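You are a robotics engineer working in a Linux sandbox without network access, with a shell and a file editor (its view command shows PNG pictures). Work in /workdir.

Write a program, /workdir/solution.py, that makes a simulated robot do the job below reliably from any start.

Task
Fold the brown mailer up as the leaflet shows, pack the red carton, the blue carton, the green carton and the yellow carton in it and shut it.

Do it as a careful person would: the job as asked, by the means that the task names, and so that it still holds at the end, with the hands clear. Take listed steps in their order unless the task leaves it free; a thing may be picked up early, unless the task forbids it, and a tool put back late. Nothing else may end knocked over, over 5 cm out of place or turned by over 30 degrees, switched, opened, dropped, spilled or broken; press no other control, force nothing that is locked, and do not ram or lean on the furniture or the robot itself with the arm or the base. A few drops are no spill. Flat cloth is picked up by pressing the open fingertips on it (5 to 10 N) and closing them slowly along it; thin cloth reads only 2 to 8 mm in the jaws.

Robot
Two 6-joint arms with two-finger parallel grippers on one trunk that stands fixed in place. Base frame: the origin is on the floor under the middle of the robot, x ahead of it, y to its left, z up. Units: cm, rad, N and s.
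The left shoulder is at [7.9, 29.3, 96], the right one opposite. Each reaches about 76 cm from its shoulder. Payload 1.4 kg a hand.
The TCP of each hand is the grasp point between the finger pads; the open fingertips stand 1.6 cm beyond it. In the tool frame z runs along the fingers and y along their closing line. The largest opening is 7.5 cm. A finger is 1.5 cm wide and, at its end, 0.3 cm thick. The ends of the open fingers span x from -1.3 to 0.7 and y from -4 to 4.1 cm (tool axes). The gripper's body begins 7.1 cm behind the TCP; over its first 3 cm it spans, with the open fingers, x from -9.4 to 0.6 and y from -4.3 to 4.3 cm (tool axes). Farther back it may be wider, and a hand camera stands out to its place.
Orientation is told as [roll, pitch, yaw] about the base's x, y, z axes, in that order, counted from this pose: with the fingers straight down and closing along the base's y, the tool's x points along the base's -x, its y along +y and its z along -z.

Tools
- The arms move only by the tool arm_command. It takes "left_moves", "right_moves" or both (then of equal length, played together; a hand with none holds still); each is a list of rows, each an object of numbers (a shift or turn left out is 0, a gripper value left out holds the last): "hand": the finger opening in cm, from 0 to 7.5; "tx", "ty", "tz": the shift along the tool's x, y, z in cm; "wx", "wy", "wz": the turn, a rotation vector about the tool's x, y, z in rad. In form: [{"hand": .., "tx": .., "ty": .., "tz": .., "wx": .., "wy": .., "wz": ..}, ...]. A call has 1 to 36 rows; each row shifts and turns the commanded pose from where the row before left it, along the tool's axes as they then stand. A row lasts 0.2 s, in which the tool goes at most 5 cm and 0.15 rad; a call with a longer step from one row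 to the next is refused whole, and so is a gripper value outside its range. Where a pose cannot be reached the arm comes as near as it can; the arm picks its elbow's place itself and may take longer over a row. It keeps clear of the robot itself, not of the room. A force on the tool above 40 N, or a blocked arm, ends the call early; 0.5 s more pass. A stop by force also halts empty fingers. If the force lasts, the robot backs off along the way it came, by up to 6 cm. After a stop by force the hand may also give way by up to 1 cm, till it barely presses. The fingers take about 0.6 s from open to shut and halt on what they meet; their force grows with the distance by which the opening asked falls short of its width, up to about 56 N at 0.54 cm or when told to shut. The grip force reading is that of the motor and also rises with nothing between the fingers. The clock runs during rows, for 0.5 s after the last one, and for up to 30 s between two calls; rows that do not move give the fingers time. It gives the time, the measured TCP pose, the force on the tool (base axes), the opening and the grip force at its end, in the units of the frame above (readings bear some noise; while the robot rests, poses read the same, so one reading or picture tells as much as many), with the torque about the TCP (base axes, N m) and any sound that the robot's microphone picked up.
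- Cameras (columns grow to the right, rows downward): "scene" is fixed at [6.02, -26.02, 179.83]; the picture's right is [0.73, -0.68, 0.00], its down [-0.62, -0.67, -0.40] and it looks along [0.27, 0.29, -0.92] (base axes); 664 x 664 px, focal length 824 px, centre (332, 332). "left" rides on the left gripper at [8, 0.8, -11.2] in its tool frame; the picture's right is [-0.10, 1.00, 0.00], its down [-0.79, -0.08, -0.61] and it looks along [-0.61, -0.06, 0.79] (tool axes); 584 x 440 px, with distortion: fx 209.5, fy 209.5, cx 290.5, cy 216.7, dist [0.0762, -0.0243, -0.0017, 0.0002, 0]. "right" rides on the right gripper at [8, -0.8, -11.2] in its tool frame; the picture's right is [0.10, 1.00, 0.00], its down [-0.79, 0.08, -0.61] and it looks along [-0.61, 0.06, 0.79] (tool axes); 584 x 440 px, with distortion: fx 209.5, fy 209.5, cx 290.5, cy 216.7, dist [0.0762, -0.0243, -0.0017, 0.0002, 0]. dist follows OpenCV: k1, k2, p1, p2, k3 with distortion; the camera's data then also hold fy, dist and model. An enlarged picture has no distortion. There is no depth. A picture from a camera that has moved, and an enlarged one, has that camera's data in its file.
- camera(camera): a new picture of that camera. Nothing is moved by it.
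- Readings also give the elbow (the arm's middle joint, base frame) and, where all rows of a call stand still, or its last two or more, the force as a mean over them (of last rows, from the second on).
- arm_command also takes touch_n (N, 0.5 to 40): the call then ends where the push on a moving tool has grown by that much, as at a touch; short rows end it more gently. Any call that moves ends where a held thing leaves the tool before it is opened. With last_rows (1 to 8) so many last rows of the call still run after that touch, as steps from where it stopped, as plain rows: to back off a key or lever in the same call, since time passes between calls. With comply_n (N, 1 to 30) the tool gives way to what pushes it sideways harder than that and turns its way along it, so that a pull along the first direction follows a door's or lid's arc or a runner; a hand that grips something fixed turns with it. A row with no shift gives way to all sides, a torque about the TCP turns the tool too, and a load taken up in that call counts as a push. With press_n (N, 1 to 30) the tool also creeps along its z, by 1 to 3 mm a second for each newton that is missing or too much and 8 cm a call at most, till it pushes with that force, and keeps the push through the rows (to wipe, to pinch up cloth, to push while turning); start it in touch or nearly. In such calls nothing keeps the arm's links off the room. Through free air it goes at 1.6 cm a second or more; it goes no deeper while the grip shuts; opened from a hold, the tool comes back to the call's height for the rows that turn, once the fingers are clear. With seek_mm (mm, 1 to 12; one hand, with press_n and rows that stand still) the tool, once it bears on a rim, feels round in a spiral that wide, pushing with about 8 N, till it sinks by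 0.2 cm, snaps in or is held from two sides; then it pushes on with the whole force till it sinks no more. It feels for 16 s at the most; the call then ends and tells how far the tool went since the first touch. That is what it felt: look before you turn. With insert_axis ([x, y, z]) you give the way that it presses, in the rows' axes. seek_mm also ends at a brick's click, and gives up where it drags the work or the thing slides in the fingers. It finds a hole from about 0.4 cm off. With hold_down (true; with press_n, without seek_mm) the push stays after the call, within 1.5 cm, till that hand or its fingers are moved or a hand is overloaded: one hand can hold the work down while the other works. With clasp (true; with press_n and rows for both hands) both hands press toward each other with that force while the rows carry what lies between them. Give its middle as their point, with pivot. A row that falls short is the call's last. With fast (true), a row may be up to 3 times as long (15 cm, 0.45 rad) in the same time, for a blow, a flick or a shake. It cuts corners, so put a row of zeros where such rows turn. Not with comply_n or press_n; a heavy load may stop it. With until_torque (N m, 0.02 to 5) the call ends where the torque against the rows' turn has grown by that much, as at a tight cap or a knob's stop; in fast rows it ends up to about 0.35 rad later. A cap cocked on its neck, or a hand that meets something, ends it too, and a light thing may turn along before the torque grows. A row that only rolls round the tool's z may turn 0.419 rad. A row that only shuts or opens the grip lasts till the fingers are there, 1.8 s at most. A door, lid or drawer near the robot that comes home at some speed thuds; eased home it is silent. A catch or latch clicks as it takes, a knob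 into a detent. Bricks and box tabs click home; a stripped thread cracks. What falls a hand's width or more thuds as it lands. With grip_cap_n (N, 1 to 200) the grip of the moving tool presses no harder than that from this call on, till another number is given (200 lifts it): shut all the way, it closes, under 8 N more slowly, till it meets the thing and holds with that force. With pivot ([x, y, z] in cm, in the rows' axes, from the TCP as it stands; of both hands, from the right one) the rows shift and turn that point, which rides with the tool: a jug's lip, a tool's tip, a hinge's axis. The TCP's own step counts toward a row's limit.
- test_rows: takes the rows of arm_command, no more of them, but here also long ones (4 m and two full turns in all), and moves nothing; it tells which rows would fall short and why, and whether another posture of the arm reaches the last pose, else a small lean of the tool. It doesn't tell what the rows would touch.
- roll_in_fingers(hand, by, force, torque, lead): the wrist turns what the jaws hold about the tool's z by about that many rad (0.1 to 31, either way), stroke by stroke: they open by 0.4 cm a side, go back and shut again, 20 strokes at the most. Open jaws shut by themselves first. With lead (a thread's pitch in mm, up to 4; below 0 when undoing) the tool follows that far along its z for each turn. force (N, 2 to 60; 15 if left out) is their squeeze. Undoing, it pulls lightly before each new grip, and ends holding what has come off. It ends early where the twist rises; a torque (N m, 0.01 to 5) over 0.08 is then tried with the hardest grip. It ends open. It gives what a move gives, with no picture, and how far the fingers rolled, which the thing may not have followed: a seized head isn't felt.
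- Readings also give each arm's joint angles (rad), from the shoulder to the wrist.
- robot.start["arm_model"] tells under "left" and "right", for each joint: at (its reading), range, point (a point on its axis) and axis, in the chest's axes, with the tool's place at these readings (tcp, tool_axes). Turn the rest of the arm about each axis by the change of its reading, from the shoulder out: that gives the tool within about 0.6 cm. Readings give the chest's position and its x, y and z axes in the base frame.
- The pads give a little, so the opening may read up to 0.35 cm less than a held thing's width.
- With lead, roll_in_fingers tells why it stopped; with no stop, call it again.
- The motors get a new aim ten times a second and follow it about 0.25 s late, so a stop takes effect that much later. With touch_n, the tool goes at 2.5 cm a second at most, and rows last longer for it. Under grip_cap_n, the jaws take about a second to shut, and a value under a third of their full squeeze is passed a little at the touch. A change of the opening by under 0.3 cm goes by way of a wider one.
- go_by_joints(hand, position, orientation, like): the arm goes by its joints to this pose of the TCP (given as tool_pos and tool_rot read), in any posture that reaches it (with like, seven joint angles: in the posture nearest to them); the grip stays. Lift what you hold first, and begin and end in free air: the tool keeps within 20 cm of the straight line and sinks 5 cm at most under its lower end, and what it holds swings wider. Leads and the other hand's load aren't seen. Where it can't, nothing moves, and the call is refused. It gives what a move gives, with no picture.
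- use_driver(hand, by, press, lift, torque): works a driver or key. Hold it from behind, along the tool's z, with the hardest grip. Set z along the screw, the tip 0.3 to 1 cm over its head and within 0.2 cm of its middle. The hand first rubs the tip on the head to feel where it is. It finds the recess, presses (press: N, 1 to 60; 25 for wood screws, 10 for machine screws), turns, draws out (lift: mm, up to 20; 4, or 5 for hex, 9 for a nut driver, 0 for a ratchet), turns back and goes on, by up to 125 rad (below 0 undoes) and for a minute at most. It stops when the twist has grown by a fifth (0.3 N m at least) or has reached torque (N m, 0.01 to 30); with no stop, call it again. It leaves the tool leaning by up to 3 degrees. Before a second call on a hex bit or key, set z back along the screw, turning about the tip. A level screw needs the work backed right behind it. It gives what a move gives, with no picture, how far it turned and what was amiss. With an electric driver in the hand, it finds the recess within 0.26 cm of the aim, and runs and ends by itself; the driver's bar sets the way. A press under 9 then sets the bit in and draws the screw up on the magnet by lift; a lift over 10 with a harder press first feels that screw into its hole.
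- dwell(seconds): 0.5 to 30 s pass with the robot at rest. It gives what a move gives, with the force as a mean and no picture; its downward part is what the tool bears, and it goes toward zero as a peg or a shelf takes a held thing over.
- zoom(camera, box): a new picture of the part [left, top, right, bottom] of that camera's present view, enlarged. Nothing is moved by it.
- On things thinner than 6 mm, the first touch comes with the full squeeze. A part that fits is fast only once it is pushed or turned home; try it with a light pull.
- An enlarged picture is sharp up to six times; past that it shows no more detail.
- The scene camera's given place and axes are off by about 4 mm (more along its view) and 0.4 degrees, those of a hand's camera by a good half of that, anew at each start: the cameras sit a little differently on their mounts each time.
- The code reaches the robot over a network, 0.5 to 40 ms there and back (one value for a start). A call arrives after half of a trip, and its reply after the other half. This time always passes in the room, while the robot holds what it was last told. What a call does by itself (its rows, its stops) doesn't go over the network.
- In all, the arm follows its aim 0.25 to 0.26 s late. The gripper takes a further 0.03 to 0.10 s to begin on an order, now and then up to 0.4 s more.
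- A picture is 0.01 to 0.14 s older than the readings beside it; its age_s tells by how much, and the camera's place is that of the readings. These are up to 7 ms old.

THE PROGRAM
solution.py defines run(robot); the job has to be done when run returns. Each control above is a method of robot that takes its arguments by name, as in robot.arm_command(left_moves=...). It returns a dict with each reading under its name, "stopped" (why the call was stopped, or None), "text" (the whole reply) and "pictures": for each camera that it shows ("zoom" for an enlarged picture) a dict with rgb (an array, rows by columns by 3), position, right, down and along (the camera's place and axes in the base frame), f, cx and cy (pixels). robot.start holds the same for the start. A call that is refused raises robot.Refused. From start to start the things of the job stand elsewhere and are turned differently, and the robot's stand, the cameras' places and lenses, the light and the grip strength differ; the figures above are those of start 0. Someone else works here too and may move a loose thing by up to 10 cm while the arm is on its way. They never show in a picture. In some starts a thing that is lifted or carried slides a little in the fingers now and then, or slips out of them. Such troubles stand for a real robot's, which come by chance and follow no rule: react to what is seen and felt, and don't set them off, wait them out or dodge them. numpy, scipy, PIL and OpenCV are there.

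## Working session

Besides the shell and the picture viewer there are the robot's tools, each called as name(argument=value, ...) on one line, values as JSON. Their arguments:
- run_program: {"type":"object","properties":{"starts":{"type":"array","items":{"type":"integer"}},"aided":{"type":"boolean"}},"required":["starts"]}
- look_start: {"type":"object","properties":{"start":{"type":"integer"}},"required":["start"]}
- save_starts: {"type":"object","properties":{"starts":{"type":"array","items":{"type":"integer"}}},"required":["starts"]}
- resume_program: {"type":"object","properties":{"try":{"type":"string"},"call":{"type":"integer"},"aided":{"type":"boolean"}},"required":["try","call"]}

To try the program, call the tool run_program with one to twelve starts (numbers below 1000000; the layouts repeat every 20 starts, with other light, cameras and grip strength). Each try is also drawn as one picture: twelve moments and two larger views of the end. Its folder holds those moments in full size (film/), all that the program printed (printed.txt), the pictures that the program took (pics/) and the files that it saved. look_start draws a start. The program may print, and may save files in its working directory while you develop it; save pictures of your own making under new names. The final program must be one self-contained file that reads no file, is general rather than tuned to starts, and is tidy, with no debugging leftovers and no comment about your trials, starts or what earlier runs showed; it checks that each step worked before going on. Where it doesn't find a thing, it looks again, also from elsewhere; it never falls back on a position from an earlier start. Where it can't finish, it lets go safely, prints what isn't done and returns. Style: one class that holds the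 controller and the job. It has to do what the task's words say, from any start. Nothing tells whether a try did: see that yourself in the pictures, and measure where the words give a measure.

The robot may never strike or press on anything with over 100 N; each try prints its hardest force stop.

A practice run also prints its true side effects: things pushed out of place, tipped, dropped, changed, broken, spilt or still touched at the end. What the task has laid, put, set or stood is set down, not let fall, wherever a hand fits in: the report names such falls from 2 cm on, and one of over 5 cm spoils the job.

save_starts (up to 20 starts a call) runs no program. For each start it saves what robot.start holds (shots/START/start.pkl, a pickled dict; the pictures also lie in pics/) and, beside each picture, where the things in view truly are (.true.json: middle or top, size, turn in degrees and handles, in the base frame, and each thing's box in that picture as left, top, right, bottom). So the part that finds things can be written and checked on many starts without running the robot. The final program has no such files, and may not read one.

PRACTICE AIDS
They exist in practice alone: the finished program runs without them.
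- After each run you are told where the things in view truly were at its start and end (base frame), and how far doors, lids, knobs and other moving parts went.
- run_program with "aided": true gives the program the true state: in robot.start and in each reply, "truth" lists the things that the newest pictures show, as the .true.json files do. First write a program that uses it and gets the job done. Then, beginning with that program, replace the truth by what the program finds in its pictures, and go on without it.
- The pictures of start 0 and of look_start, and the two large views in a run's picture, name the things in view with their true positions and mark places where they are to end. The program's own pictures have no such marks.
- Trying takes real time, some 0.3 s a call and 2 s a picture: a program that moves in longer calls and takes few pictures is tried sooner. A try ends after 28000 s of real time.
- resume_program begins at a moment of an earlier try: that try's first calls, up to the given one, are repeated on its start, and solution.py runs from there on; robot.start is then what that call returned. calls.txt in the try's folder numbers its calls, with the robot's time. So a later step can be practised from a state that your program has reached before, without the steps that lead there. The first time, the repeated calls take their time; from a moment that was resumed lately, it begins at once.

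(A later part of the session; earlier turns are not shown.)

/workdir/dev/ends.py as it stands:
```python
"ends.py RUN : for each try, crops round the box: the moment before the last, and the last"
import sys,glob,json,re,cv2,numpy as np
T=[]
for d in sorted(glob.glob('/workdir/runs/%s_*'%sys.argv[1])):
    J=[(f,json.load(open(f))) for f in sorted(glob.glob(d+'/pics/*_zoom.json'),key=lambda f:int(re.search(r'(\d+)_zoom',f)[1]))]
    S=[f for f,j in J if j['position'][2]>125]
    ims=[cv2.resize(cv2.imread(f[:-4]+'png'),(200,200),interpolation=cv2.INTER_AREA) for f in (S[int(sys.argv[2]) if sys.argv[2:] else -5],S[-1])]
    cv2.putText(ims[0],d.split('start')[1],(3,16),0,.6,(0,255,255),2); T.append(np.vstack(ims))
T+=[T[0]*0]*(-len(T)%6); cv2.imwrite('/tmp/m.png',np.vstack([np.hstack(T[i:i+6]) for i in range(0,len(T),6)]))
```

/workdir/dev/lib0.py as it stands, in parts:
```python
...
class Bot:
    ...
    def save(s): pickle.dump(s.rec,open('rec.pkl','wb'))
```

run_program(starts=[241,242,243,245,246,247,248,250,252,254], aided=false)

```text
start 241: the program ran to its end; ended at 1012 s after 676 calls; force stops 0; side effects: none; picture: runs/089_start241/film.png
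truly, at the start (base frame, cm): brown mailer middle [37.9, 5.3, 74.1], turned -81.0 degrees; red carton middle [59.8, 25.9, 75.0], turned -102.0 degrees; brown mailer inside top [38.3, 5.3, 74.3], turned -81.0 degrees; blue carton middle [51.1, -10.8, 75.0], turned -111.0 degrees; green carton middle [66.2, 14.7, 75.0], turned -64.0 degrees; yellow carton middle [58.8, -12.0, 75.0], turned 82.0 degrees; brown mailer left inner wall middle [35.0, 22.7, 74.1], turned to -0.0 degrees (shut 90.0, open 0.0); brown mailer left wall top middle [35.4, 19.8, 74.1], turned to -0.0 degrees (shut 90.0, open 0.0); brown mailer left outer wall middle [36.0, 16.7, 74.1], turned to -0.0 degrees (shut 90.0, open 0.0); brown mailer left front ear middle [28.4, 14.6, 74.1], turned to -0.0 degrees (shut 90.0, open 0.0); brown mailer left back ear middle [43.8, 17.1, 74.1], turned to 0.0 degrees (shut 90.0, open 0.0); brown mailer front wall middle [30.1, 4.0, 74.1], turned to 0.0 degrees (shut 90.0, open 0.0); brown mailer left lid wing middle [51.8, 17.4, 74.1], turned to 0.0 degrees (shut 90.0, open 0.0); brown mailer back wall middle [45.7, 6.6, 74.1], turned to -0.0 degrees (shut 90.0, open 0.0); brown mailer lid middle [53.3, 7.9, 74.1], turned to -0.0 degrees (shut 90.0, open 0.0); brown mailer right front ear middle [32.0, -6.6, 74.1], turned to -0.0 degrees (shut 90.0, open 0.0)
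truly, at the end (base frame, cm): brown mailer middle [37.5, 1.9, 74.1], turned -89.0 degrees; brown mailer inside top [37.9, 1.9, 74.3], turned -89.0 degrees; blue carton middle [40.8, -1.8, 75.3], turned -89.0 degrees; green carton middle [36.3, 5.7, 75.3], turned -88.0 degrees; yellow carton middle [36.0, -2.1, 75.3], turned 90.0 degrees; brown mailer right wall top middle [37.6, -6.6, 79.7], turned to 80.5 degrees (shut 90.0, open 0.0); brown mailer left wall top middle [37.4, 10.4, 79.7], turned to 80.2 degrees (shut 90.0, open 0.0); brown mailer right outer wall middle [37.6, -7.0, 76.9], turned to 89.6 degrees (shut 90.0, open 0.0); brown mailer left outer wall middle [37.4, 10.7, 76.9], turned to 89.6 degrees (shut 90.0, open 0.0); brown mailer right front ear middle [34.6, -6.7, 76.9], turned to 89.4 degrees (shut 90.0, open 0.0); brown mailer right inner wall middle [37.6, -6.3, 77.1], turned to 98.7 degrees (shut 90.0, open 0.0); brown mailer right back ear middle [40.5, -6.6, 76.7], turned to 89.5 degrees (shut 90.0, open 0.0); brown mailer right lid wing middle [37.7, -5.7, 77.4], turned to 93.5 degrees (shut 90.0, open 0.0); brown mailer left inner wall middle [37.4, 10.0, 77.1], turned to 99.0 degrees (shut 90.0, open 0.0); brown mailer left back ear middle [40.2, 10.4, 76.7], turned to 89.5 degrees (shut 90.0, open 0.0); brown mailer left front ear middle [34.3, 10.3, 76.9], turned to 89.4 degrees (shut 90.0, open 0.0)
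truly, parts that move: brown mailer left inner wall turns from 90 (shut) to 0 (open) degrees: -0 at the start, -0 to 110.8 on the way, 99 at the end; brown mailer left wall top turns from 90 (shut) to 0 (open) degrees: -0 at the start, -0 to 98.7 on the way, 80.2 at the end; brown mailer left outer wall turns from 90 (shut) to 0 (open) degrees: -0 at the start, -0 to 90.5 on the way, 89.6 at the end; brown mailer left front ear turns from 90 (shut) to 0 (open) degrees: -0 at the start, -30.9 to 146 on the way, 89.4 at the end; brown mailer left back ear turns from 90 (shut) to 0 (open) degrees: 0 at the start, -8.4 to 145.6 on the way, 89.5 at the end; brown mailer front wall turns from 90 (shut) to 0 (open) degrees: 0 at the start, 0 to 149.3 on the way, 86.3 at the end; brown mailer left lid wing turns from 90 (shut) to 0 (open) degrees: 0 at the start, 0 to 164.3 on the way, 93.7 at the end; brown mailer back wall turns from 90 (shut) to 0 (open) degrees: -0 at the start, -0.1 to 150.6 on the way, 91.4 at the end
moving the red carton: the hand does not see the red carton clearly
The mailer is folded, packed and shut.

start 242: the program ran to its end; ended at 952 s after 631 calls; force stops 0; side effects: none; picture: runs/089_start242/film.png
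truly, at the start (base frame, cm): brown mailer middle [39.9, 1.2, 74.1], turned -101.0 degrees; red carton middle [65.7, 11.1, 75.0], turned -68.0 degrees; brown mailer inside top [40.3, 1.2, 74.3], turned -101.0 degrees; blue carton middle [55.6, -19.8, 75.0], turned -169.0 degrees; green carton middle [53.4, 17.8, 75.0], turned 142.0 degrees; yellow carton middle [64.8, -20.6, 75.0], turned -136.0 degrees; brown mailer left front ear middle [34.3, 13.2, 74.1], turned to -0.0 degrees (shut 90.0, open 0.0); brown mailer front wall middle [32.2, 2.7, 74.1], turned to 0.0 degrees (shut 90.0, open 0.0); brown mailer left outer wall middle [42.1, 12.6, 74.1], turned to -0.0 degrees (shut 90.0, open 0.0); brown mailer left wall top middle [42.6, 15.7, 74.1], turned to -0.0 degrees (shut 90.0, open 0.0); brown mailer left inner wall middle [43.2, 18.6, 74.1], turned to -0.0 degrees (shut 90.0, open 0.0); brown mailer left back ear middle [49.5, 10.4, 74.1], turned to 0.0 degrees (shut 90.0, open 0.0); brown mailer right front ear middle [30.3, -7.9, 74.1], turned to -0.0 degrees (shut 90.0, open 0.0); brown mailer back wall middle [47.7, -0.2, 74.1], turned to -0.0 degrees (shut 90.0, open 0.0); brown mailer right outer wall middle [37.8, -10.2, 74.1], turned to -0.0 degrees (shut 90.0, open 0.0); brown mailer right wall top middle [37.2, -13.2, 74.1], turned to -0.0 degrees (shut 90.0, open 0.0)
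truly, at the end (base frame, cm): brown mailer middle [37.2, 0.8, 74.1], turned -88.0 degrees; red carton middle [40.0, 4.6, 75.3], turned -91.0 degrees; brown mailer inside top [37.6, 0.8, 74.3], turned -88.0 degrees; blue carton middle [40.6, -2.7, 75.3], turned -88.0 degrees; green carton middle [35.4, 4.3, 75.3], turned 92.0 degrees; yellow carton middle [36.2, -3.1, 75.3], turned -88.0 degrees; brown mailer right wall top middle [37.5, -7.7, 79.7], turned to 79.9 degrees (shut 90.0, open 0.0); brown mailer left wall top middle [36.9, 9.3, 79.7], turned to 80.7 degrees (shut 90.0, open 0.0); brown mailer right outer wall middle [37.5, -8.1, 76.9], turned to 89.6 degrees (shut 90.0, open 0.0); brown mailer left outer wall middle [36.8, 9.6, 76.9], turned to 89.6 degrees (shut 90.0, open 0.0); brown mailer right front ear middle [34.4, -7.9, 76.9], turned to 89.4 degrees (shut 90.0, open 0.0); brown mailer right inner wall middle [37.5, -7.4, 77.1], turned to 99.2 degrees (shut 90.0, open 0.0); brown mailer right back ear middle [40.4, -7.6, 76.7], turned to 89.5 degrees (shut 90.0, open 0.0); brown mailer right lid wing middle [37.5, -6.8, 77.4], turned to 93.9 degrees (shut 90.0, open 0.0); brown mailer left inner wall middle [36.9, 8.9, 77.1], turned to 98.5 degrees (shut 90.0, open 0.0); brown mailer left back ear middle [39.7, 9.4, 76.7], turned to 89.5 degrees (shut 90.0, open 0.0)
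truly, parts that move: brown mailer left front ear turns from 90 (shut) to 0 (open) degrees: -0 at the start, -35.5 to 145.7 on the way, 89.4 at the end; brown mailer front wall turns from 90 (shut) to 0 (open) degrees: 0 at the start, 0 to 150.4 on the way, 86.3 at the end; brown mailer left outer wall turns from 90 (shut) to 0 (open) degrees: -0 at the start, -0 to 90.5 on the way, 89.6 at the end; brown mailer left wall top turns from 90 (shut) to 0 (open) degrees: -0 at the start, -0 to 98.6 on the way, 80.7 at the end; brown mailer left inner wall turns from 90 (shut) to 0 (open) degrees: -0 at the start, -0 to 111.1 on the way, 98.5 at the end; brown mailer left back ear turns from 90 (shut) to 0 (open) degrees: 0 at the start, -52.8 to 141 on the way, 89.5 at the end; brown mailer right front ear turns from 90 (shut) to 0 (open) degrees: -0 at the start, -35.5 to 146.7 on the way, 89.4 at the end; brown mailer back wall turns from 90 (shut) to 0 (open) degrees: -0 at the start, -0 to 154.5 on the way, 91.4 at the end
The mailer is folded, packed and shut.

start 243: the program ran to its end; ended at 946 s after 638 calls; force stops 0; side effects: none; picture: runs/089_start243/film.png
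truly, at the start (base frame, cm): brown mailer middle [33.4, 13.6, 74.1], turned -90.0 degrees; red carton middle [42.4, 36.0, 75.0], turned 20.0 degrees; brown mailer inside top [33.8, 13.6, 74.3], turned -90.0 degrees; blue carton middle [49.9, -8.8, 75.0], turned -11.0 degrees; green carton middle [50.6, 34.1, 75.0], turned 70.0 degrees; yellow carton middle [55.6, -0.5, 75.0], turned 110.0 degrees; brown mailer left front ear middle [25.6, 24.3, 74.1], turned to -0.0 degrees (shut 90.0, open 0.0); brown mailer left wall top middle [33.3, 28.3, 74.1], turned to -0.0 degrees (shut 90.0, open 0.0); brown mailer left inner wall middle [33.3, 31.3, 74.1], turned to -0.0 degrees (shut 90.0, open 0.0); brown mailer left outer wall middle [33.3, 25.2, 74.1], turned to -0.0 degrees (shut 90.0, open 0.0); brown mailer left back ear middle [41.1, 24.4, 74.1], turned to 0.0 degrees (shut 90.0, open 0.0); brown mailer front wall middle [25.5, 13.6, 74.1], turned to 0.0 degrees (shut 90.0, open 0.0); brown mailer back wall middle [41.3, 13.6, 74.1], turned to -0.0 degrees (shut 90.0, open 0.0); brown mailer left lid wing middle [49.0, 23.4, 74.1], turned to 0.0 degrees (shut 90.0, open 0.0); brown mailer right front ear middle [25.7, 2.8, 74.1], turned to -0.0 degrees (shut 90.0, open 0.0); brown mailer lid middle [49.0, 13.7, 74.1], turned to -0.0 degrees (shut 90.0, open 0.0)
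truly, at the end (base frame, cm): brown mailer middle [37.5, 6.5, 74.1], turned -88.0 degrees; red carton middle [39.8, 10.2, 75.3], turned -90.0 degrees; brown mailer inside top [37.9, 6.5, 74.3], turned -88.0 degrees; blue carton middle [40.8, 2.6, 75.3], turned -90.0 degrees; green carton middle [35.4, 10.3, 75.3], turned -90.0 degrees; yellow carton middle [36.4, 3.0, 75.3], turned 92.0 degrees; brown mailer right wall top middle [37.8, -2.0, 79.7], turned to 82.9 degrees (shut 90.0, open 0.0); brown mailer left wall top middle [37.3, 15.0, 79.7], turned to 80.5 degrees (shut 90.0, open 0.0); brown mailer right outer wall middle [37.8, -2.3, 76.9], turned to 89.5 degrees (shut 90.0, open 0.0); brown mailer right front ear middle [34.7, -2.1, 76.9], turned to 89.4 degrees (shut 90.0, open 0.0); brown mailer right inner wall middle [37.8, -1.6, 77.1], turned to 96.2 degrees (shut 90.0, open 0.0); brown mailer left outer wall middle [37.3, 15.4, 76.9], turned to 89.6 degrees (shut 90.0, open 0.0); brown mailer right lid wing middle [37.8, -1.0, 77.4], turned to 94.6 degrees (shut 90.0, open 0.0); brown mailer right back ear middle [40.6, -1.9, 76.7], turned to 89.5 degrees (shut 90.0, open 0.0); brown mailer left inner wall middle [37.3, 14.7, 77.1], turned to 98.7 degrees (shut 90.0, open 0.0); brown mailer left back ear middle [40.1, 15.1, 76.7], turned to 89.5 degrees (shut 90.0, open 0.0)
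truly, parts that move: brown mailer left front ear turns from 90 (shut) to 0 (open) degrees: -0 at the start, -30.3 to 147.1 on the way, 89.4 at the end; brown mailer left wall top turns from 90 (shut) to 0 (open) degrees: -0 at the start, -0 to 98.8 on the way, 80.5 at the end; brown mailer left inner wall turns from 90 (shut) to 0 (open) degrees: -0 at the start, -0 to 111.2 on the way, 98.7 at the end; brown mailer left outer wall turns from 90 (shut) to 0 (open) degrees: -0 at the start, -0 to 90.5 on the way, 89.6 at the end; brown mailer left back ear turns from 90 (shut) to 0 (open) degrees: 0 at the start, -20.7 to 140.6 on the way, 89.5 at the end; brown mailer front wall turns from 90 (shut) to 0 (open) degrees: 0 at the start, 0 to 149.3 on the way, 85.8 at the end; brown mailer back wall turns from 90 (shut) to 0 (open) degrees: -0 at the start, -0.1 to 152 on the way, 91.4 at the end; brown mailer left lid wing turns from 90 (shut) to 0 (open) degrees: 0 at the start, 0 to 163.7 on the way, 94.2 at the end
moving the green carton: stopped in row 1 (left hand): the held thing left the tool; the commanded pose is now the measured one
shut the lid: the lid has sprung open
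The mailer is folded, packed and shut.

start 245: the program ran to its end; ended at 1017 s after 705 calls; force stops 0; side effects: none; picture: runs/089_start245/film.png
truly, at the start (base frame, cm): brown mailer middle [28.4, 12.2, 74.1], turned -108.0 degrees; red carton middle [43.8, 31.5, 75.0], turned 138.0 degrees; brown mailer inside top [28.8, 12.1, 74.3], turned -108.0 degrees; blue carton middle [54.0, -16.3, 75.0], turned 176.0 degrees; green carton middle [52.7, 26.7, 75.0], turned -38.0 degrees; yellow carton middle [39.6, -14.4, 75.0], turned -95.0 degrees; brown mailer left wall top middle [33.0, 26.1, 74.1], turned to -0.0 degrees (shut 90.0, open 0.0); brown mailer left outer wall middle [32.1, 23.2, 74.1], turned to -0.0 degrees (shut 90.0, open 0.0); brown mailer left inner wall middle [34.0, 29.0, 74.1], turned to -0.0 degrees (shut 90.0, open 0.0); brown mailer left back ear middle [39.1, 19.9, 74.1], turned to 0.0 degrees (shut 90.0, open 0.0); brown mailer left front ear middle [24.4, 24.8, 74.1], turned to -0.0 degrees (shut 90.0, open 0.0); brown mailer left lid wing middle [46.3, 16.4, 74.1], turned to 0.0 degrees (shut 90.0, open 0.0); brown mailer back wall middle [35.9, 9.7, 74.1], turned to -0.0 degrees (shut 90.0, open 0.0); brown mailer front wall middle [20.9, 14.7, 74.1], turned to 0.0 degrees (shut 90.0, open 0.0); brown mailer lid middle [43.2, 7.2, 74.1], turned to -0.0 degrees (shut 90.0, open 0.0); brown mailer tuck flap middle [50.2, 4.9, 74.1], turned to -0.0 degrees (shut 90.0, open 0.0)
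truly, at the end (base frame, cm): brown mailer middle [36.5, -0.5, 74.1], turned -87.0 degrees; red carton middle [39.5, 3.0, 75.3], turned 92.0 degrees; brown mailer inside top [36.9, -0.4, 74.3], turned -87.0 degrees; blue carton middle [39.8, -4.0, 75.3], turned -89.0 degrees; yellow carton middle [35.1, -4.0, 75.3], turned -87.0 degrees; brown mailer right wall top middle [36.9, -9.0, 79.7], turned to 81.4 degrees (shut 90.0, open 0.0); brown mailer left wall top middle [36.1, 8.1, 79.7], turned to 81.4 degrees (shut 90.0, open 0.0); brown mailer right outer wall middle [36.9, -9.3, 76.9], turned to 89.5 degrees (shut 90.0, open 0.0); brown mailer left outer wall middle [36.1, 8.4, 76.9], turned to 89.5 degrees (shut 90.0, open 0.0); brown mailer right front ear middle [33.8, -9.1, 76.9], turned to 89.4 degrees (shut 90.0, open 0.0); brown mailer right inner wall middle [36.9, -8.6, 77.1], turned to 97.8 degrees (shut 90.0, open 0.0); brown mailer left back ear middle [39.0, 8.2, 76.7], turned to 89.5 degrees (shut 90.0, open 0.0); brown mailer left inner wall middle [36.1, 7.7, 77.1], turned to 97.8 degrees (shut 90.0, open 0.0); brown mailer right lid wing middle [36.9, -8.1, 77.4], turned to 92.1 degrees (shut 90.0, open 0.0); brown mailer right back ear middle [39.7, -8.8, 76.7], turned to 89.5 degrees (shut 90.0, open 0.0); brown mailer left front ear middle [33.0, 7.9, 76.9], turned to 89.4 degrees (shut 90.0, open 0.0)
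truly, parts that move: brown mailer left wall top turns from 90 (shut) to 0 (open) degrees: -0 at the start, -0 to 98.7 on the way, 81.4 at the end; brown mailer left outer wall turns from 90 (shut) to 0 (open) degrees: -0 at the start, -0 to 90.5 on the way, 89.5 at the end; brown mailer left inner wall turns from 90 (shut) to 0 (open) degrees: -0 at the start, -0 to 111.8 on the way, 97.8 at the end; brown mailer left back ear turns from 90 (shut) to 0 (open) degrees: 0 at the start, -3.9 to 143 on the way, 89.5 at the end; brown mailer left front ear turns from 90 (shut) to 0 (open) degrees: -0 at the start, -32.2 to 148.2 on the way, 89.4 at the end; brown mailer left lid wing turns from 90 (shut) to 0 (open) degrees: 0 at the start, 0 to 162.4 on the way, 93.2 at the end; brown mailer back wall turns from 90 (shut) to 0 (open) degrees: -0 at the start, -0.1 to 149 on the way, 91.4 at the end; brown mailer front wall turns from 90 (shut) to 0 (open) degrees: 0 at the start, 0 to 149.5 on the way, 85.9 at the end
moving the yellow carton: the hand does not see the yellow carton clearly
The mailer is folded, packed and shut.

start 246: the program ran to its end; ended at 991 s after 674 calls; force stops 0; side effects: none; picture: runs/089_start246/film.png
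truly, at the start (base frame, cm): brown mailer middle [32.4, 2.1, 74.1], turned -100.0 degrees; red carton middle [44.3, 18.9, 75.0], turned -96.0 degrees; brown mailer inside top [32.8, 2.0, 74.3], turned -100.0 degrees; blue carton middle [42.2, -16.4, 75.0], turned -178.0 degrees; green carton middle [54.6, 18.0, 75.0], turned -107.0 degrees; yellow carton middle [53.7, -17.7, 75.0], turned 48.0 degrees; brown mailer left outer wall middle [34.3, 13.5, 74.1], turned to -0.0 degrees (shut 90.0, open 0.0); brown mailer left front ear middle [26.5, 13.9, 74.1], turned to -0.0 degrees (shut 90.0, open 0.0); brown mailer left wall top middle [34.8, 16.5, 74.1], turned to -0.0 degrees (shut 90.0, open 0.0); brown mailer left inner wall middle [35.3, 19.5, 74.1], turned to -0.0 degrees (shut 90.0, open 0.0); brown mailer left back ear middle [41.8, 11.3, 74.1], turned to 0.0 degrees (shut 90.0, open 0.0); brown mailer front wall middle [24.6, 3.4, 74.1], turned to 0.0 degrees (shut 90.0, open 0.0); brown mailer back wall middle [40.2, 0.7, 74.1], turned to -0.0 degrees (shut 90.0, open 0.0); brown mailer left lid wing middle [49.5, 9.0, 74.1], turned to 0.0 degrees (shut 90.0, open 0.0); brown mailer lid middle [47.8, -0.5, 74.1], turned to -0.0 degrees (shut 90.0, open 0.0); brown mailer right front ear middle [22.9, -7.2, 74.1], turned to -0.0 degrees (shut 90.0, open 0.0)
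truly, at the end (base frame, cm): brown mailer middle [37.3, 0.2, 74.1], turned -86.0 degrees; red carton middle [40.2, 4.4, 75.3], turned -86.0 degrees; brown mailer inside top [37.7, 0.2, 74.3], turned -86.0 degrees; blue carton middle [40.5, -2.8, 75.3], turned -83.0 degrees; yellow carton middle [35.9, -3.5, 75.3], turned 95.0 degrees; brown mailer right wall top middle [37.8, -8.3, 79.7], turned to 81.0 degrees (shut 90.0, open 0.0); brown mailer left wall top middle [36.8, 8.7, 79.7], turned to 80.4 degrees (shut 90.0, open 0.0); brown mailer right outer wall middle [37.8, -8.6, 76.9], turned to 89.6 degrees (shut 90.0, open 0.0); brown mailer right front ear middle [34.8, -8.5, 76.9], turned to 89.4 degrees (shut 90.0, open 0.0); brown mailer left outer wall middle [36.7, 9.1, 76.9], turned to 89.6 degrees (shut 90.0, open 0.0); brown mailer right inner wall middle [37.8, -7.9, 77.1], turned to 98.2 degrees (shut 90.0, open 0.0); brown mailer right lid wing middle [37.8, -7.4, 77.4], turned to 92.9 degrees (shut 90.0, open 0.0); brown mailer left back ear middle [39.6, 8.9, 76.7], turned to 89.5 degrees (shut 90.0, open 0.0); brown mailer left inner wall middle [36.8, 8.3, 77.1], turned to 98.7 degrees (shut 90.0, open 0.0); brown mailer right back ear middle [40.7, -8.1, 76.7], turned to 89.5 degrees (shut 90.0, open 0.0); brown mailer left lid wing middle [36.9, 7.8, 77.4], turned to 93.5 degrees (shut 90.0, open 0.0)
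truly, parts that move: brown mailer left outer wall turns from 90 (shut) to 0 (open) degrees: -0 at the start, -0 to 90.5 on the way, 89.6 at the end; brown mailer left front ear turns from 90 (shut) to 0 (open) degrees: -0 at the start, -34.5 to 145.6 on the way, 89.4 at the end; brown mailer left wall top turns from 90 (shut) to 0 (open) degrees: -0 at the start, -0.9 to 98.9 on the way, 80.4 at the end; brown mailer left inner wall turns from 90 (shut) to 0 (open) degrees: -0 at the start, -0 to 111.7 on the way, 98.7 at the end; brown mailer left back ear turns from 90 (shut) to 0 (open) degrees: 0 at the start, -22.9 to 151.3 on the way, 89.5 at the end; brown mailer front wall turns from 90 (shut) to 0 (open) degrees: 0 at the start, 0 to 150.2 on the way, 86.5 at the end; brown mailer back wall turns from 90 (shut) to 0 (open) degrees: -0 at the start, -0.1 to 152.9 on the way, 91.4 at the end; brown mailer left lid wing turns from 90 (shut) to 0 (open) degrees: 0 at the start, 0 to 163.6 on the way, 93.5 at the end
moving the blue carton: the hand does not see the blue carton clearly
The mailer is folded, packed and shut.

start 247: the program ran to its end; ended at 925 s after 632 calls; force stops 0; side effects: none; picture: runs/089_start247/film.png
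truly, at the start (base frame, cm): brown mailer middle [33.9, -9.4, 74.1], turned -103.0 degrees; red carton middle [32.7, 15.1, 75.0], turned 103.0 degrees; brown mailer inside top [34.3, -9.5, 74.3], turned -103.0 degrees; blue carton middle [39.7, -30.4, 75.0], turned 135.0 degrees; green carton middle [54.3, 12.8, 75.0], turned 170.0 degrees; yellow carton middle [51.2, -30.7, 75.0], turned 10.0 degrees; brown mailer left front ear middle [28.8, 2.8, 74.1], turned to -0.0 degrees (shut 90.0, open 0.0); brown mailer right outer wall middle [31.3, -20.7, 74.1], turned to -0.0 degrees (shut 90.0, open 0.0); brown mailer right back ear middle [39.0, -21.6, 74.1], turned to 0.0 degrees (shut 90.0, open 0.0); brown mailer right wall top middle [30.6, -23.7, 74.1], turned to -0.0 degrees (shut 90.0, open 0.0); brown mailer right inner wall middle [29.9, -26.6, 74.1], turned to -0.0 degrees (shut 90.0, open 0.0); brown mailer left outer wall middle [36.5, 1.9, 74.1], turned to -0.0 degrees (shut 90.0, open 0.0); brown mailer left wall top middle [37.2, 4.9, 74.1], turned to -0.0 degrees (shut 90.0, open 0.0); brown mailer right front ear middle [23.9, -18.1, 74.1], turned to -0.0 degrees (shut 90.0, open 0.0); brown mailer left inner wall middle [37.9, 7.9, 74.1], turned to -0.0 degrees (shut 90.0, open 0.0); brown mailer back wall middle [41.6, -11.2, 74.1], turned to -0.0 degrees (shut 90.0, open 0.0)
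truly, at the end (base frame, cm): brown mailer middle [37.2, -1.4, 74.1], turned -90.0 degrees; red carton middle [40.4, 2.2, 75.3], turned 90.0 degrees; brown mailer inside top [37.6, -1.4, 74.3], turned -90.0 degrees; blue carton middle [40.6, -5.3, 75.3], turned -90.0 degrees; green carton middle [35.7, 2.4, 75.3], turned 90.0 degrees; yellow carton middle [35.3, -5.0, 75.3], turned 90.0 degrees; brown mailer left wall top middle [37.2, 7.1, 79.7], turned to 80.6 degrees (shut 90.0, open 0.0); brown mailer right wall top middle [37.3, -9.9, 79.7], turned to 80.4 degrees (shut 90.0, open 0.0); brown mailer left outer wall middle [37.2, 7.5, 76.9], turned to 89.6 degrees (shut 90.0, open 0.0); brown mailer left inner wall middle [37.2, 6.8, 77.1], turned to 98.6 degrees (shut 90.0, open 0.0); brown mailer left front ear middle [34.2, 7.1, 76.9], turned to 89.4 degrees (shut 90.0, open 0.0); brown mailer right outer wall middle [37.3, -10.2, 76.9], turned to 89.6 degrees (shut 90.0, open 0.0); brown mailer left back ear middle [40.1, 7.1, 76.7], turned to 89.5 degrees (shut 90.0, open 0.0); brown mailer left lid wing middle [37.3, 6.2, 77.4], turned to 93.9 degrees (shut 90.0, open 0.0); brown mailer right inner wall middle [37.3, -9.5, 77.1], turned to 98.7 degrees (shut 90.0, open 0.0); brown mailer right front ear middle [34.2, -9.9, 76.9], turned to 89.4 degrees (shut 90.0, open 0.0)
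truly, parts that move: brown mailer left front ear turns from 90 (shut) to 0 (open) degrees: -0 at the start, -31.8 to 146.8 on the way, 89.4 at the end; brown mailer right outer wall turns from 90 (shut) to 0 (open) degrees: -0 at the start, -0 to 90.5 on the way, 89.6 at the end; brown mailer right back ear turns from 90 (shut) to 0 (open) degrees: 0 at the start, -25.4 to 143.5 on the way, 89.5 at the end; brown mailer right wall top turns from 90 (shut) to 0 (open) degrees: -0 at the start, -0 to 98.3 on the way, 80.4 at the end; brown mailer right inner wall turns from 90 (shut) to 0 (open) degrees: -0 at the start, -0 to 110.8 on the way, 98.7 at the end; brown mailer left outer wall turns from 90 (shut) to 0 (open) degrees: -0 at the start, -0.1 to 90.5 on the way, 89.6 at the end; brown mailer left wall top turns from 90 (shut) to 0 (open) degrees: -0 at the start, -1 to 98.6 on the way, 80.6 at the end; brown mailer right front ear turns from 90 (shut) to 0 (open) degrees: -0 at the start, -31.8 to 147.5 on the way, 89.4 at the end
The mailer is folded, packed and shut.

start 248: the program ran to its end; ended at 1059 s after 732 calls; force stops 0; side effects: none; picture: runs/089_start248/film.png
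truly, at the start (base frame, cm): brown mailer middle [29.9, 7.9, 74.1], turned -100.0 degrees; red carton middle [50.1, 27.5, 75.0], turned -148.0 degrees; brown mailer inside top [30.3, 7.9, 74.3], turned -100.0 degrees; blue carton middle [42.4, -10.4, 75.0], turned 145.0 degrees; green carton middle [59.4, 37.2, 75.0], turned -179.0 degrees; yellow carton middle [53.3, -9.3, 75.0], turned -28.0 degrees; brown mailer right wall top middle [27.4, -6.6, 74.1], turned to -0.0 degrees (shut 90.0, open 0.0); brown mailer right back ear middle [35.7, -3.9, 74.1], turned to 0.0 degrees (shut 90.0, open 0.0); brown mailer right inner wall middle [26.9, -9.5, 74.1], turned to -0.0 degrees (shut 90.0, open 0.0); brown mailer right outer wall middle [27.9, -3.5, 74.1], turned to -0.0 degrees (shut 90.0, open 0.0); brown mailer right lid wing middle [43.7, -4.3, 74.1], turned to 0.0 degrees (shut 90.0, open 0.0); brown mailer right front ear middle [20.4, -1.4, 74.1], turned to -0.0 degrees (shut 90.0, open 0.0); brown mailer back wall middle [37.7, 6.6, 74.1], turned to -0.0 degrees (shut 90.0, open 0.0); brown mailer lid middle [45.3, 5.3, 74.1], turned to -0.0 degrees (shut 90.0, open 0.0); brown mailer front wall middle [22.1, 9.2, 74.1], turned to 0.0 degrees (shut 90.0, open 0.0); brown mailer tuck flap middle [52.6, 4.1, 74.1], turned to -0.0 degrees (shut 90.0, open 0.0)
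truly, at the end (base frame, cm): brown mailer middle [37.2, 4.5, 74.1], turned -87.0 degrees; red carton middle [39.6, 8.6, 75.3], turned 95.0 degrees; brown mailer inside top [37.6, 4.5, 74.3], turned -87.0 degrees; blue carton middle [40.4, 1.3, 75.3], turned -85.0 degrees; green carton middle [35.4, 8.2, 75.3], turned 92.0 degrees; yellow carton middle [36.2, 1.0, 75.3], turned 94.0 degrees; brown mailer right wall top middle [37.6, -4.0, 79.7], turned to 80.5 degrees (shut 90.0, open 0.0); brown mailer left wall top middle [36.8, 13.0, 79.7], turned to 80.3 degrees (shut 90.0, open 0.0); brown mailer right outer wall middle [37.7, -4.4, 76.9], turned to 89.6 degrees (shut 90.0, open 0.0); brown mailer right front ear middle [34.5, -4.2, 76.9], turned to 89.4 degrees (shut 90.0, open 0.0); brown mailer left outer wall middle [36.7, 13.3, 76.9], turned to 89.6 degrees (shut 90.0, open 0.0); brown mailer right inner wall middle [37.6, -3.7, 77.1], turned to 98.7 degrees (shut 90.0, open 0.0); brown mailer right lid wing middle [37.6, -3.1, 77.4], turned to 93.6 degrees (shut 90.0, open 0.0); brown mailer left back ear middle [39.6, 13.1, 76.7], turned to 89.5 degrees (shut 90.0, open 0.0); brown mailer right back ear middle [40.5, -3.9, 76.7], turned to 89.5 degrees (shut 90.0, open 0.0); brown mailer left inner wall middle [36.8, 12.6, 77.1], turned to 98.9 degrees (shut 90.0, open 0.0)
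truly, parts that move: brown mailer right wall top turns from 90 (shut) to 0 (open) degrees: -0 at the start, -0.7 to 98.5 on the way, 80.5 at the end; brown mailer right back ear turns from 90 (shut) to 0 (open) degrees: 0 at the start, -46.2 to 145.6 on the way, 89.5 at the end; brown mailer right inner wall turns from 90 (shut) to 0 (open) degrees: -0 at the start, -0 to 111.1 on the way, 98.7 at the end; brown mailer right outer wall turns from 90 (shut) to 0 (open) degrees: -0 at the start, -1.1 to 90.5 on the way, 89.6 at the end; brown mailer right lid wing turns from 90 (shut) to 0 (open) degrees: 0 at the start, -1.3 to 162.7 on the way, 93.6 at the end; brown mailer right front ear turns from 90 (shut) to 0 (open) degrees: -0 at the start, -28 to 145 on the way, 89.4 at the end; brown mailer back wall turns from 90 (shut) to 0 (open) degrees: -0 at the start, -0 to 152.5 on the way, 91.4 at the end; brown mailer lid turns from 90 (shut) to 0 (open) degrees: -0 at the start, -2.9 to 91.3 on the way, 91.3 at the end
moving the red carton: stopped in row 5 (left hand): the held thing left the tool; the commanded pose is now the measured one
The mailer is folded, packed and shut.

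start 250: the program ran to its end; ended at 947 s after 641 calls; force stops 0; side effects: none; picture: runs/089_start250/film.png
truly, at the start (base frame, cm): brown mailer middle [41.6, 9.3, 74.1], turned -115.0 degrees; red carton middle [54.9, 30.6, 75.0], turned 147.0 degrees; brown mailer inside top [41.9, 9.1, 74.3], turned -115.0 degrees; blue carton middle [47.2, -12.3, 75.0], turned 166.0 degrees; green carton middle [58.8, 19.8, 75.0], turned -65.0 degrees; yellow carton middle [61.2, -12.1, 75.0], turned -148.0 degrees; brown mailer left front ear middle [39.0, 22.3, 74.1], turned to -0.0 degrees (shut 90.0, open 0.0); brown mailer left inner wall middle [48.9, 25.4, 74.1], turned to -0.0 degrees (shut 90.0, open 0.0); brown mailer left wall top middle [47.7, 22.6, 74.1], turned to -0.0 degrees (shut 90.0, open 0.0); brown mailer right inner wall middle [34.2, -6.8, 74.1], turned to -0.0 degrees (shut 90.0, open 0.0); brown mailer left outer wall middle [46.4, 19.8, 74.1], turned to -0.0 degrees (shut 90.0, open 0.0)
truly, at the end (base frame, cm): brown mailer middle [37.8, 2.6, 74.1], turned -86.0 degrees; red carton middle [40.8, 7.0, 75.3], turned 94.0 degrees; brown mailer inside top [38.2, 2.6, 74.3], turned -86.0 degrees; blue carton middle [36.4, 6.4, 75.3], turned -88.0 degrees; green carton middle [41.0, -0.7, 75.3], turned -85.0 degrees; yellow carton middle [36.8, -1.4, 75.3], turned -86.0 degrees; brown mailer right wall top middle [38.4, -5.9, 79.7], turned to 81.0 degrees (shut 90.0, open 0.0); brown mailer left wall top middle [37.3, 11.1, 79.7], turned to 81.4 degrees (shut 90.0, open 0.0); brown mailer right outer wall middle [38.4, -6.3, 76.9], turned to 89.5 degrees (shut 90.0, open 0.0); brown mailer right front ear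 middle [35.2, -6.1, 77.0], turned to 89.4 degrees (shut 90.0, open 0.0); brown mailer left outer wall middle [37.3, 11.4, 76.9], turned to 89.5 degrees (shut 90.0, open 0.0); brown mailer right inner wall middle [38.4, -5.5, 77.1], turned to 98.1 degrees (shut 90.0, open 0.0); brown mailer left back ear middle [40.1, 11.3, 76.7], turned to 89.5 degrees (shut 90.0, open 0.0); brown mailer left inner wall middle [37.3, 10.7, 77.1], turned to 97.8 degrees (shut 90.0, open 0.0); brown mailer right lid wing middle [38.4, -4.9, 77.4], turned to 94.7 degrees (shut 90.0, open 0.0); brown mailer right back ear middle [41.2, -5.7, 76.7], turned to 89.5 degrees (shut 90.0, open 0.0)
truly, parts that move: brown mailer left front ear turns from 90 (shut) to 0 (open) degrees: -0 at the start, -63.8 to 142.3 on the way, 89.4 at the end; brown mailer left inner wall turns from 90 (shut) to 0 (open) degrees: -0 at the start, -0 to 106.1 on the way, 97.8 at the end; brown mailer left wall top turns from 90 (shut) to 0 (open) degrees: -0 at the start, -0 to 98.6 on the way, 81.4 at the end; brown mailer right inner wall turns from 90 (shut) to 0 (open) degrees: -0 at the start, -0 to 111.6 on the way, 98.1 at the end; brown mailer left outer wall turns from 90 (shut) to 0 (open) degrees: -0 at the start, -0 to 90.5 on the way, 89.5 at the end; brown mailer front wall turns from 90 (shut) to 0 (open) degrees: 0 at the start, 0 to 158.2 on the way, 84.1 at the end; brown mailer left back ear turns from 90 (shut) to 0 (open) degrees: 0 at the start, -24.3 to 144.4 on the way, 89.5 at the end; brown mailer back wall turns from 90 (shut) to 0 (open) degrees: -0 at the start, -0 to 153.2 on the way, 91.4 at the end
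The mailer is folded, packed and shut.

start 252: the program ran to its end; ended at 1021 s after 698 calls; force stops 0; side effects: none; picture: runs/089_start252/film.png
truly, at the start (base frame, cm): brown mailer middle [27.7, 10.7, 74.1], turned -103.0 degrees; red carton middle [42.8, 28.2, 75.0], turned 33.0 degrees; brown mailer inside top [28.1, 10.6, 74.3], turned -103.0 degrees; blue carton middle [36.8, -13.5, 75.0], turned -172.0 degrees; green carton middle [55.4, 18.9, 75.0], turned 92.0 degrees; yellow carton middle [51.9, -12.0, 75.0], turned 164.0 degrees; brown mailer right wall top middle [24.3, -3.6, 74.1], turned to -0.0 degrees (shut 90.0, open 0.0); brown mailer right outer wall middle [25.1, -0.6, 74.1], turned to -0.0 degrees (shut 90.0, open 0.0); brown mailer right inner wall middle [23.7, -6.5, 74.1], turned to -0.0 degrees (shut 90.0, open 0.0); brown mailer right back ear middle [32.8, -1.6, 74.1], turned to 0.0 degrees (shut 90.0, open 0.0); brown mailer right front ear middle [17.7, 2.0, 74.1], turned to -0.0 degrees (shut 90.0, open 0.0); brown mailer left wall top middle [31.1, 25.0, 74.1], turned to -0.0 degrees (shut 90.0, open 0.0); brown mailer left outer wall middle [30.4, 22.0, 74.1], turned to -0.0 degrees (shut 90.0, open 0.0); brown mailer left inner wall middle [31.8, 27.9, 74.1], turned to -0.0 degrees (shut 90.0, open 0.0); brown mailer left back ear middle [37.7, 19.3, 74.1], turned to 0.0 degrees (shut 90.0, open 0.0); brown mailer right lid wing middle [40.8, -2.4, 74.1], turned to 0.0 degrees (shut 90.0, open 0.0)
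truly, at the end (base frame, cm): brown mailer middle [36.4, 2.0, 74.1], turned -87.0 degrees; red carton middle [39.5, 5.8, 75.3], turned -88.0 degrees; brown mailer inside top [36.8, 2.0, 74.3], turned -87.0 degrees; blue carton middle [39.7, -1.2, 75.3], turned -84.0 degrees; green carton middle [35.0, 5.9, 75.3], turned -88.0 degrees; yellow carton middle [34.9, -1.6, 75.3], turned -87.0 degrees; brown mailer right wall top middle [36.8, -6.5, 79.7], turned to 81.0 degrees (shut 90.0, open 0.0); brown mailer left wall top middle [36.0, 10.5, 79.7], turned to 80.7 degrees (shut 90.0, open 0.0); brown mailer right outer wall middle [36.8, -6.9, 76.9], turned to 89.6 degrees (shut 90.0, open 0.0); brown mailer left outer wall middle [36.0, 10.8, 76.9], turned to 89.6 degrees (shut 90.0, open 0.0); brown mailer right front ear middle [33.7, -6.7, 76.9], turned to 89.4 degrees (shut 90.0, open 0.0); brown mailer right inner wall middle [36.8, -6.2, 77.1], turned to 98.1 degrees (shut 90.0, open 0.0); brown mailer left back ear middle [38.8, 10.6, 76.7], turned to 89.5 degrees (shut 90.0, open 0.0); brown mailer left inner wall middle [36.0, 10.1, 77.1], turned to 98.4 degrees (shut 90.0, open 0.0); brown mailer right lid wing middle [36.8, -5.6, 77.4], turned to 93.3 degrees (shut 90.0, open 0.0); brown mailer right back ear middle [39.6, -6.4, 76.7], turned to 89.5 degrees (shut 90.0, open 0.0)
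truly, parts that move: brown mailer right wall top turns from 90 (shut) to 0 (open) degrees: -0 at the start, -1 to 99.4 on the way, 81 at the end; brown mailer right outer wall turns from 90 (shut) to 0 (open) degrees: -0 at the start, -0.5 to 90.5 on the way, 89.6 at the end; brown mailer right inner wall turns from 90 (shut) to 0 (open) degrees: -0 at the start, -0 to 111 on the way, 98.1 at the end; brown mailer right back ear turns from 90 (shut) to 0 (open) degrees: 0 at the start, -48.3 to 145.1 on the way, 89.5 at the end; brown mailer right front ear turns from 90 (shut) to 0 (open) degrees: -0 at the start, -36.2 to 145.5 on the way, 89.4 at the end; brown mailer left wall top turns from 90 (shut) to 0 (open) degrees: -0 at the start, -0 to 99.1 on the way, 80.7 at the end; brown mailer left outer wall turns from 90 (shut) to 0 (open) degrees: -0 at the start, -0 to 90.5 on the way, 89.6 at the end; brown mailer left inner wall turns from 90 (shut) to 0 (open) degrees: -0 at the start, -0 to 105.2 on the way, 98.4 at the end
The mailer is folded, packed and shut.

start 254: the program ran to its end; ended at 923 s after 615 calls; force stops 0; side effects: none; picture: runs/089_start254/film.png
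truly, at the start (base frame, cm): brown mailer middle [33.5, 0.3, 74.1], turned -83.0 degrees; red carton middle [50.5, 20.3, 75.0], turned -134.0 degrees; brown mailer inside top [33.9, 0.3, 74.3], turned -83.0 degrees; blue carton middle [49.8, -21.6, 75.0], turned 89.0 degrees; green carton middle [58.0, 20.4, 75.0], turned 83.0 degrees; yellow carton middle [55.6, -16.1, 75.0], turned -110.0 degrees; brown mailer left inner wall middle [31.3, 17.8, 74.1], turned to -0.0 degrees (shut 90.0, open 0.0); brown mailer right inner wall middle [35.6, -17.3, 74.1], turned to -0.0 degrees (shut 90.0, open 0.0); brown mailer left wall top middle [31.7, 14.8, 74.1], turned to -0.0 degrees (shut 90.0, open 0.0); brown mailer right wall top middle [35.3, -14.3, 74.1], turned to -0.0 degrees (shut 90.0, open 0.0); brown mailer left outer wall middle [32.1, 11.8, 74.1], turned to -0.0 degrees (shut 90.0, open 0.0); brown mailer right front ear middle [27.1, -11.3, 74.1], turned to -0.0 degrees (shut 90.0, open 0.0); brown mailer right outer wall middle [34.9, -11.3, 74.1], turned to -0.0 degrees (shut 90.0, open 0.0); brown mailer left front ear middle [24.5, 10.0, 74.1], turned to -0.0 degrees (shut 90.0, open 0.0); brown mailer left back ear middle [39.9, 11.9, 74.1], turned to 0.0 degrees (shut 90.0, open 0.0)
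truly, at the end (base frame, cm): brown mailer middle [38.0, 0.4, 74.1], turned -89.0 degrees; red carton middle [40.9, 3.8, 75.3], turned 88.0 degrees; brown mailer inside top [38.4, 0.4, 74.3], turned -89.0 degrees; blue carton middle [41.2, -3.3, 75.3], turned 93.0 degrees; yellow carton middle [36.6, -3.4, 75.3], turned -88.0 degrees; brown mailer right wall top middle [38.1, -8.1, 79.7], turned to 80.6 degrees (shut 90.0, open 0.0); brown mailer left wall top middle [37.8, 8.9, 79.7], turned to 81.6 degrees (shut 90.0, open 0.0); brown mailer right outer wall middle [38.1, -8.4, 76.9], turned to 89.6 degrees (shut 90.0, open 0.0); brown mailer left outer wall middle [37.8, 9.3, 76.9], turned to 89.5 degrees (shut 90.0, open 0.0); brown mailer right front ear middle [34.9, -8.2, 77.0], turned to 89.4 degrees (shut 90.0, open 0.0); brown mailer right inner wall middle [38.1, -7.7, 77.1], turned to 98.6 degrees (shut 90.0, open 0.0); brown mailer right back ear middle [40.9, -8.1, 76.7], turned to 89.5 degrees (shut 90.0, open 0.0); brown mailer right lid wing middle [38.1, -7.1, 77.4], turned to 94.4 degrees (shut 90.0, open 0.0); brown mailer left inner wall middle [37.8, 8.5, 77.1], turned to 97.6 degrees (shut 90.0, open 0.0); brown mailer left front ear middle [34.6, 8.9, 77.0], turned to 89.4 degrees (shut 90.0, open 0.0); brown mailer left back ear middle [40.7, 9.0, 76.7], turned to 89.5 degrees (shut 90.0, open 0.0)
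truly, parts that move: brown mailer left inner wall turns from 90 (shut) to 0 (open) degrees: -0 at the start, -0 to 111.7 on the way, 97.6 at the end; brown mailer right inner wall turns from 90 (shut) to 0 (open) degrees: -0 at the start, -0 to 110.1 on the way, 98.6 at the end; brown mailer left wall top turns from 90 (shut) to 0 (open) degrees: -0 at the start, -1 to 98.7 on the way, 81.6 at the end; brown mailer right wall top turns from 90 (shut) to 0 (open) degrees: -0 at the start, -0 to 99.3 on the way, 80.6 at the end; brown mailer left outer wall turns from 90 (shut) to 0 (open) degrees: -0 at the start, -0.1 to 90.5 on the way, 89.5 at the end; brown mailer right front ear turns from 90 (shut) to 0 (open) degrees: -0 at the start, -33.1 to 146.6 on the way, 89.4 at the end; brown mailer right outer wall turns from 90 (shut) to 0 (open) degrees: -0 at the start, -0 to 90.5 on the way, 89.6 at the end; brown mailer left front ear turns from 90 (shut) to 0 (open) degrees: -0 at the start, -33.1 to 145.1 on the way, 89.4 at the end
The mailer is folded, packed and shut.
```

```bash
cd /workdir && python3 dev/ends.py 089 && ls runs/089_start243 runs/089_start243/film && ls runs/089_start243/pics | tail -20 && tail -60 runs/089_start243/calls.txt | cut -c1-200
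```

```text
runs/089_start243:
calls.txt
film
film.png
pics
printed.txt
solution.py

runs/089_start243/film:
00_0s.png
01_39s.png
02_81s.png
03_105s.png
04_153s.png
05_226s.png
06_317s.png
07_442s.png
08_609s.png
09_720s.png
10_849s.png
11_946s.png
668_zoom.json
668_zoom.png
671_zoom.json
671_zoom.png
672_zoom.json
672_zoom.png
673_zoom.json
673_zoom.png
680_zoom.json
680_zoom.png
681_zoom.json
681_zoom.png
682_zoom.json
682_zoom.png
690_zoom.json
690_zoom.png
691_zoom.json
691_zoom.png
692_zoom.json
692_zoom.png
579 851.8 s arm_command
580 853.8 s arm_command
581 853.8 s zoom
582 853.8 s zoom
583 860.1 s arm_command
584 860.8 s arm_command
585 862.5 s arm_command
586 867.0 s arm_command
587 867.1 s zoom
588 867.1 s zoom
589 867.1 s zoom
590 872.5 s arm_command
591 873.8 s arm_command
592 877.7 s arm_command
593 879.2 s arm_command
594 880.8 s arm_command
595 881.9 s arm_command
596 882.6 s arm_command
597 883.3 s arm_command
598 884.2 s arm_command
599 885.2 s arm_command
600 886.4 s arm_command
601 887.1 s arm_command
602 887.8 s arm_command
603 889.0 s arm_command
604 889.8 s arm_command
605 890.7 s arm_command
606 891.4 s arm_command
607 892.1 s arm_command
608 893.0 s arm_command
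609 894.7 s arm_command
610 899.7 s arm_command
611 900.4 s arm_command
612 902.3 s arm_command
613 906.3 s arm_command
614 906.3 s zoom
615 906.4 s zoom
616 908.8 s arm_command
617 911.1 s arm_command
618 911.1 s zoom
619 911.2 s zoom
620 911.2 s zoom
621 914.9 s arm_command
622 916.0 s arm_command
623 923.3 s arm_command
624 924.2 s arm_command
625 925.9 s arm_command
626 928.0 s arm_command
627 928.0 s zoom
628 928.1 s zoom
629 928.1 s zoom
630 932.9 s arm_command
631 934.0 s arm_command
632 941.3 s arm_command
633 942.2 s arm_command
634 944.0 s arm_command
635 946.1 s arm_command
636 946.1 s zoom
637 946.1 s zoom
638 946.1 s zoom
```

View /tmp/m.png

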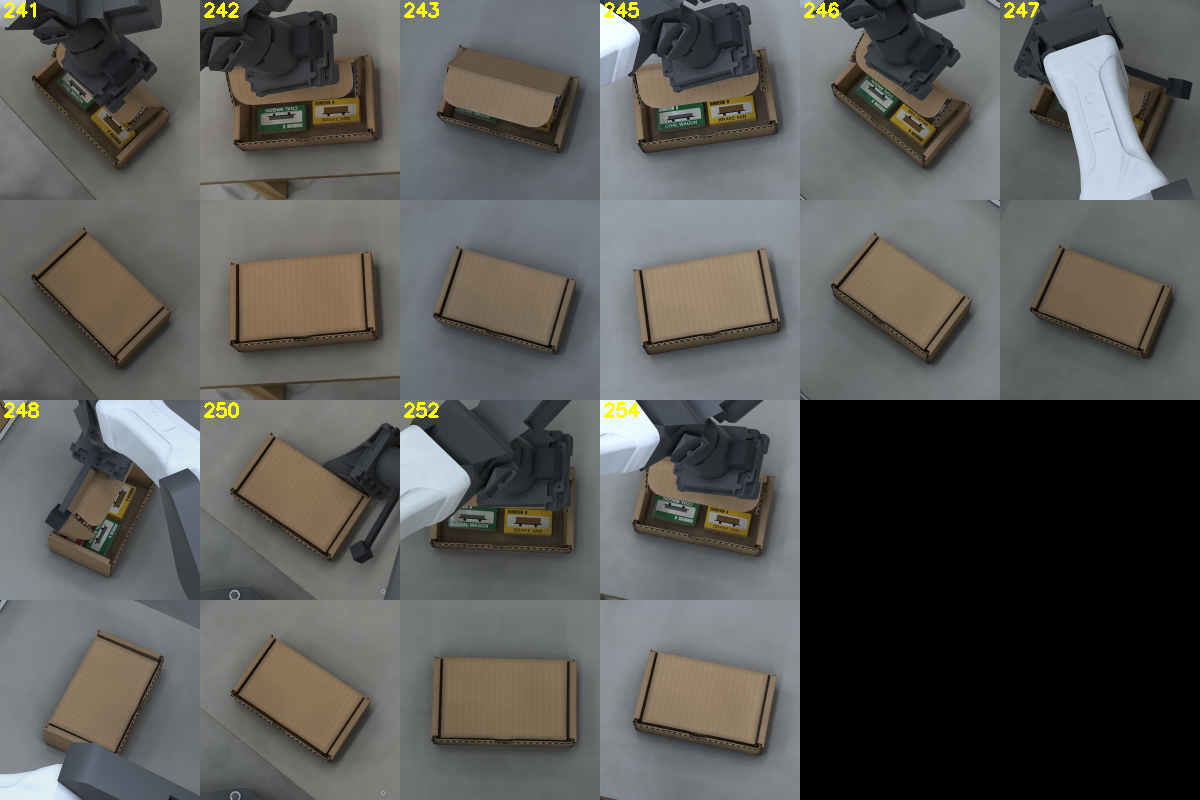

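```bash
cd /workdir && python3 - <<'E'
from PIL import Image
ims=[Image.open(f'runs/089_start243/pics/{n}_zoom.png').convert('RGB') for n in (671,672,673,680,681,682,690,691,692)]
W=400;H=300
m=Image.new('RGB',(3*W,3*H))
for k,i in enumerate(ims):
    i.thumbnail((W,H)); m.paste(i,((k%3)*W,(k//3)*H))
m.save('/tmp/m2.png')
E
```

```text
(no output)
```

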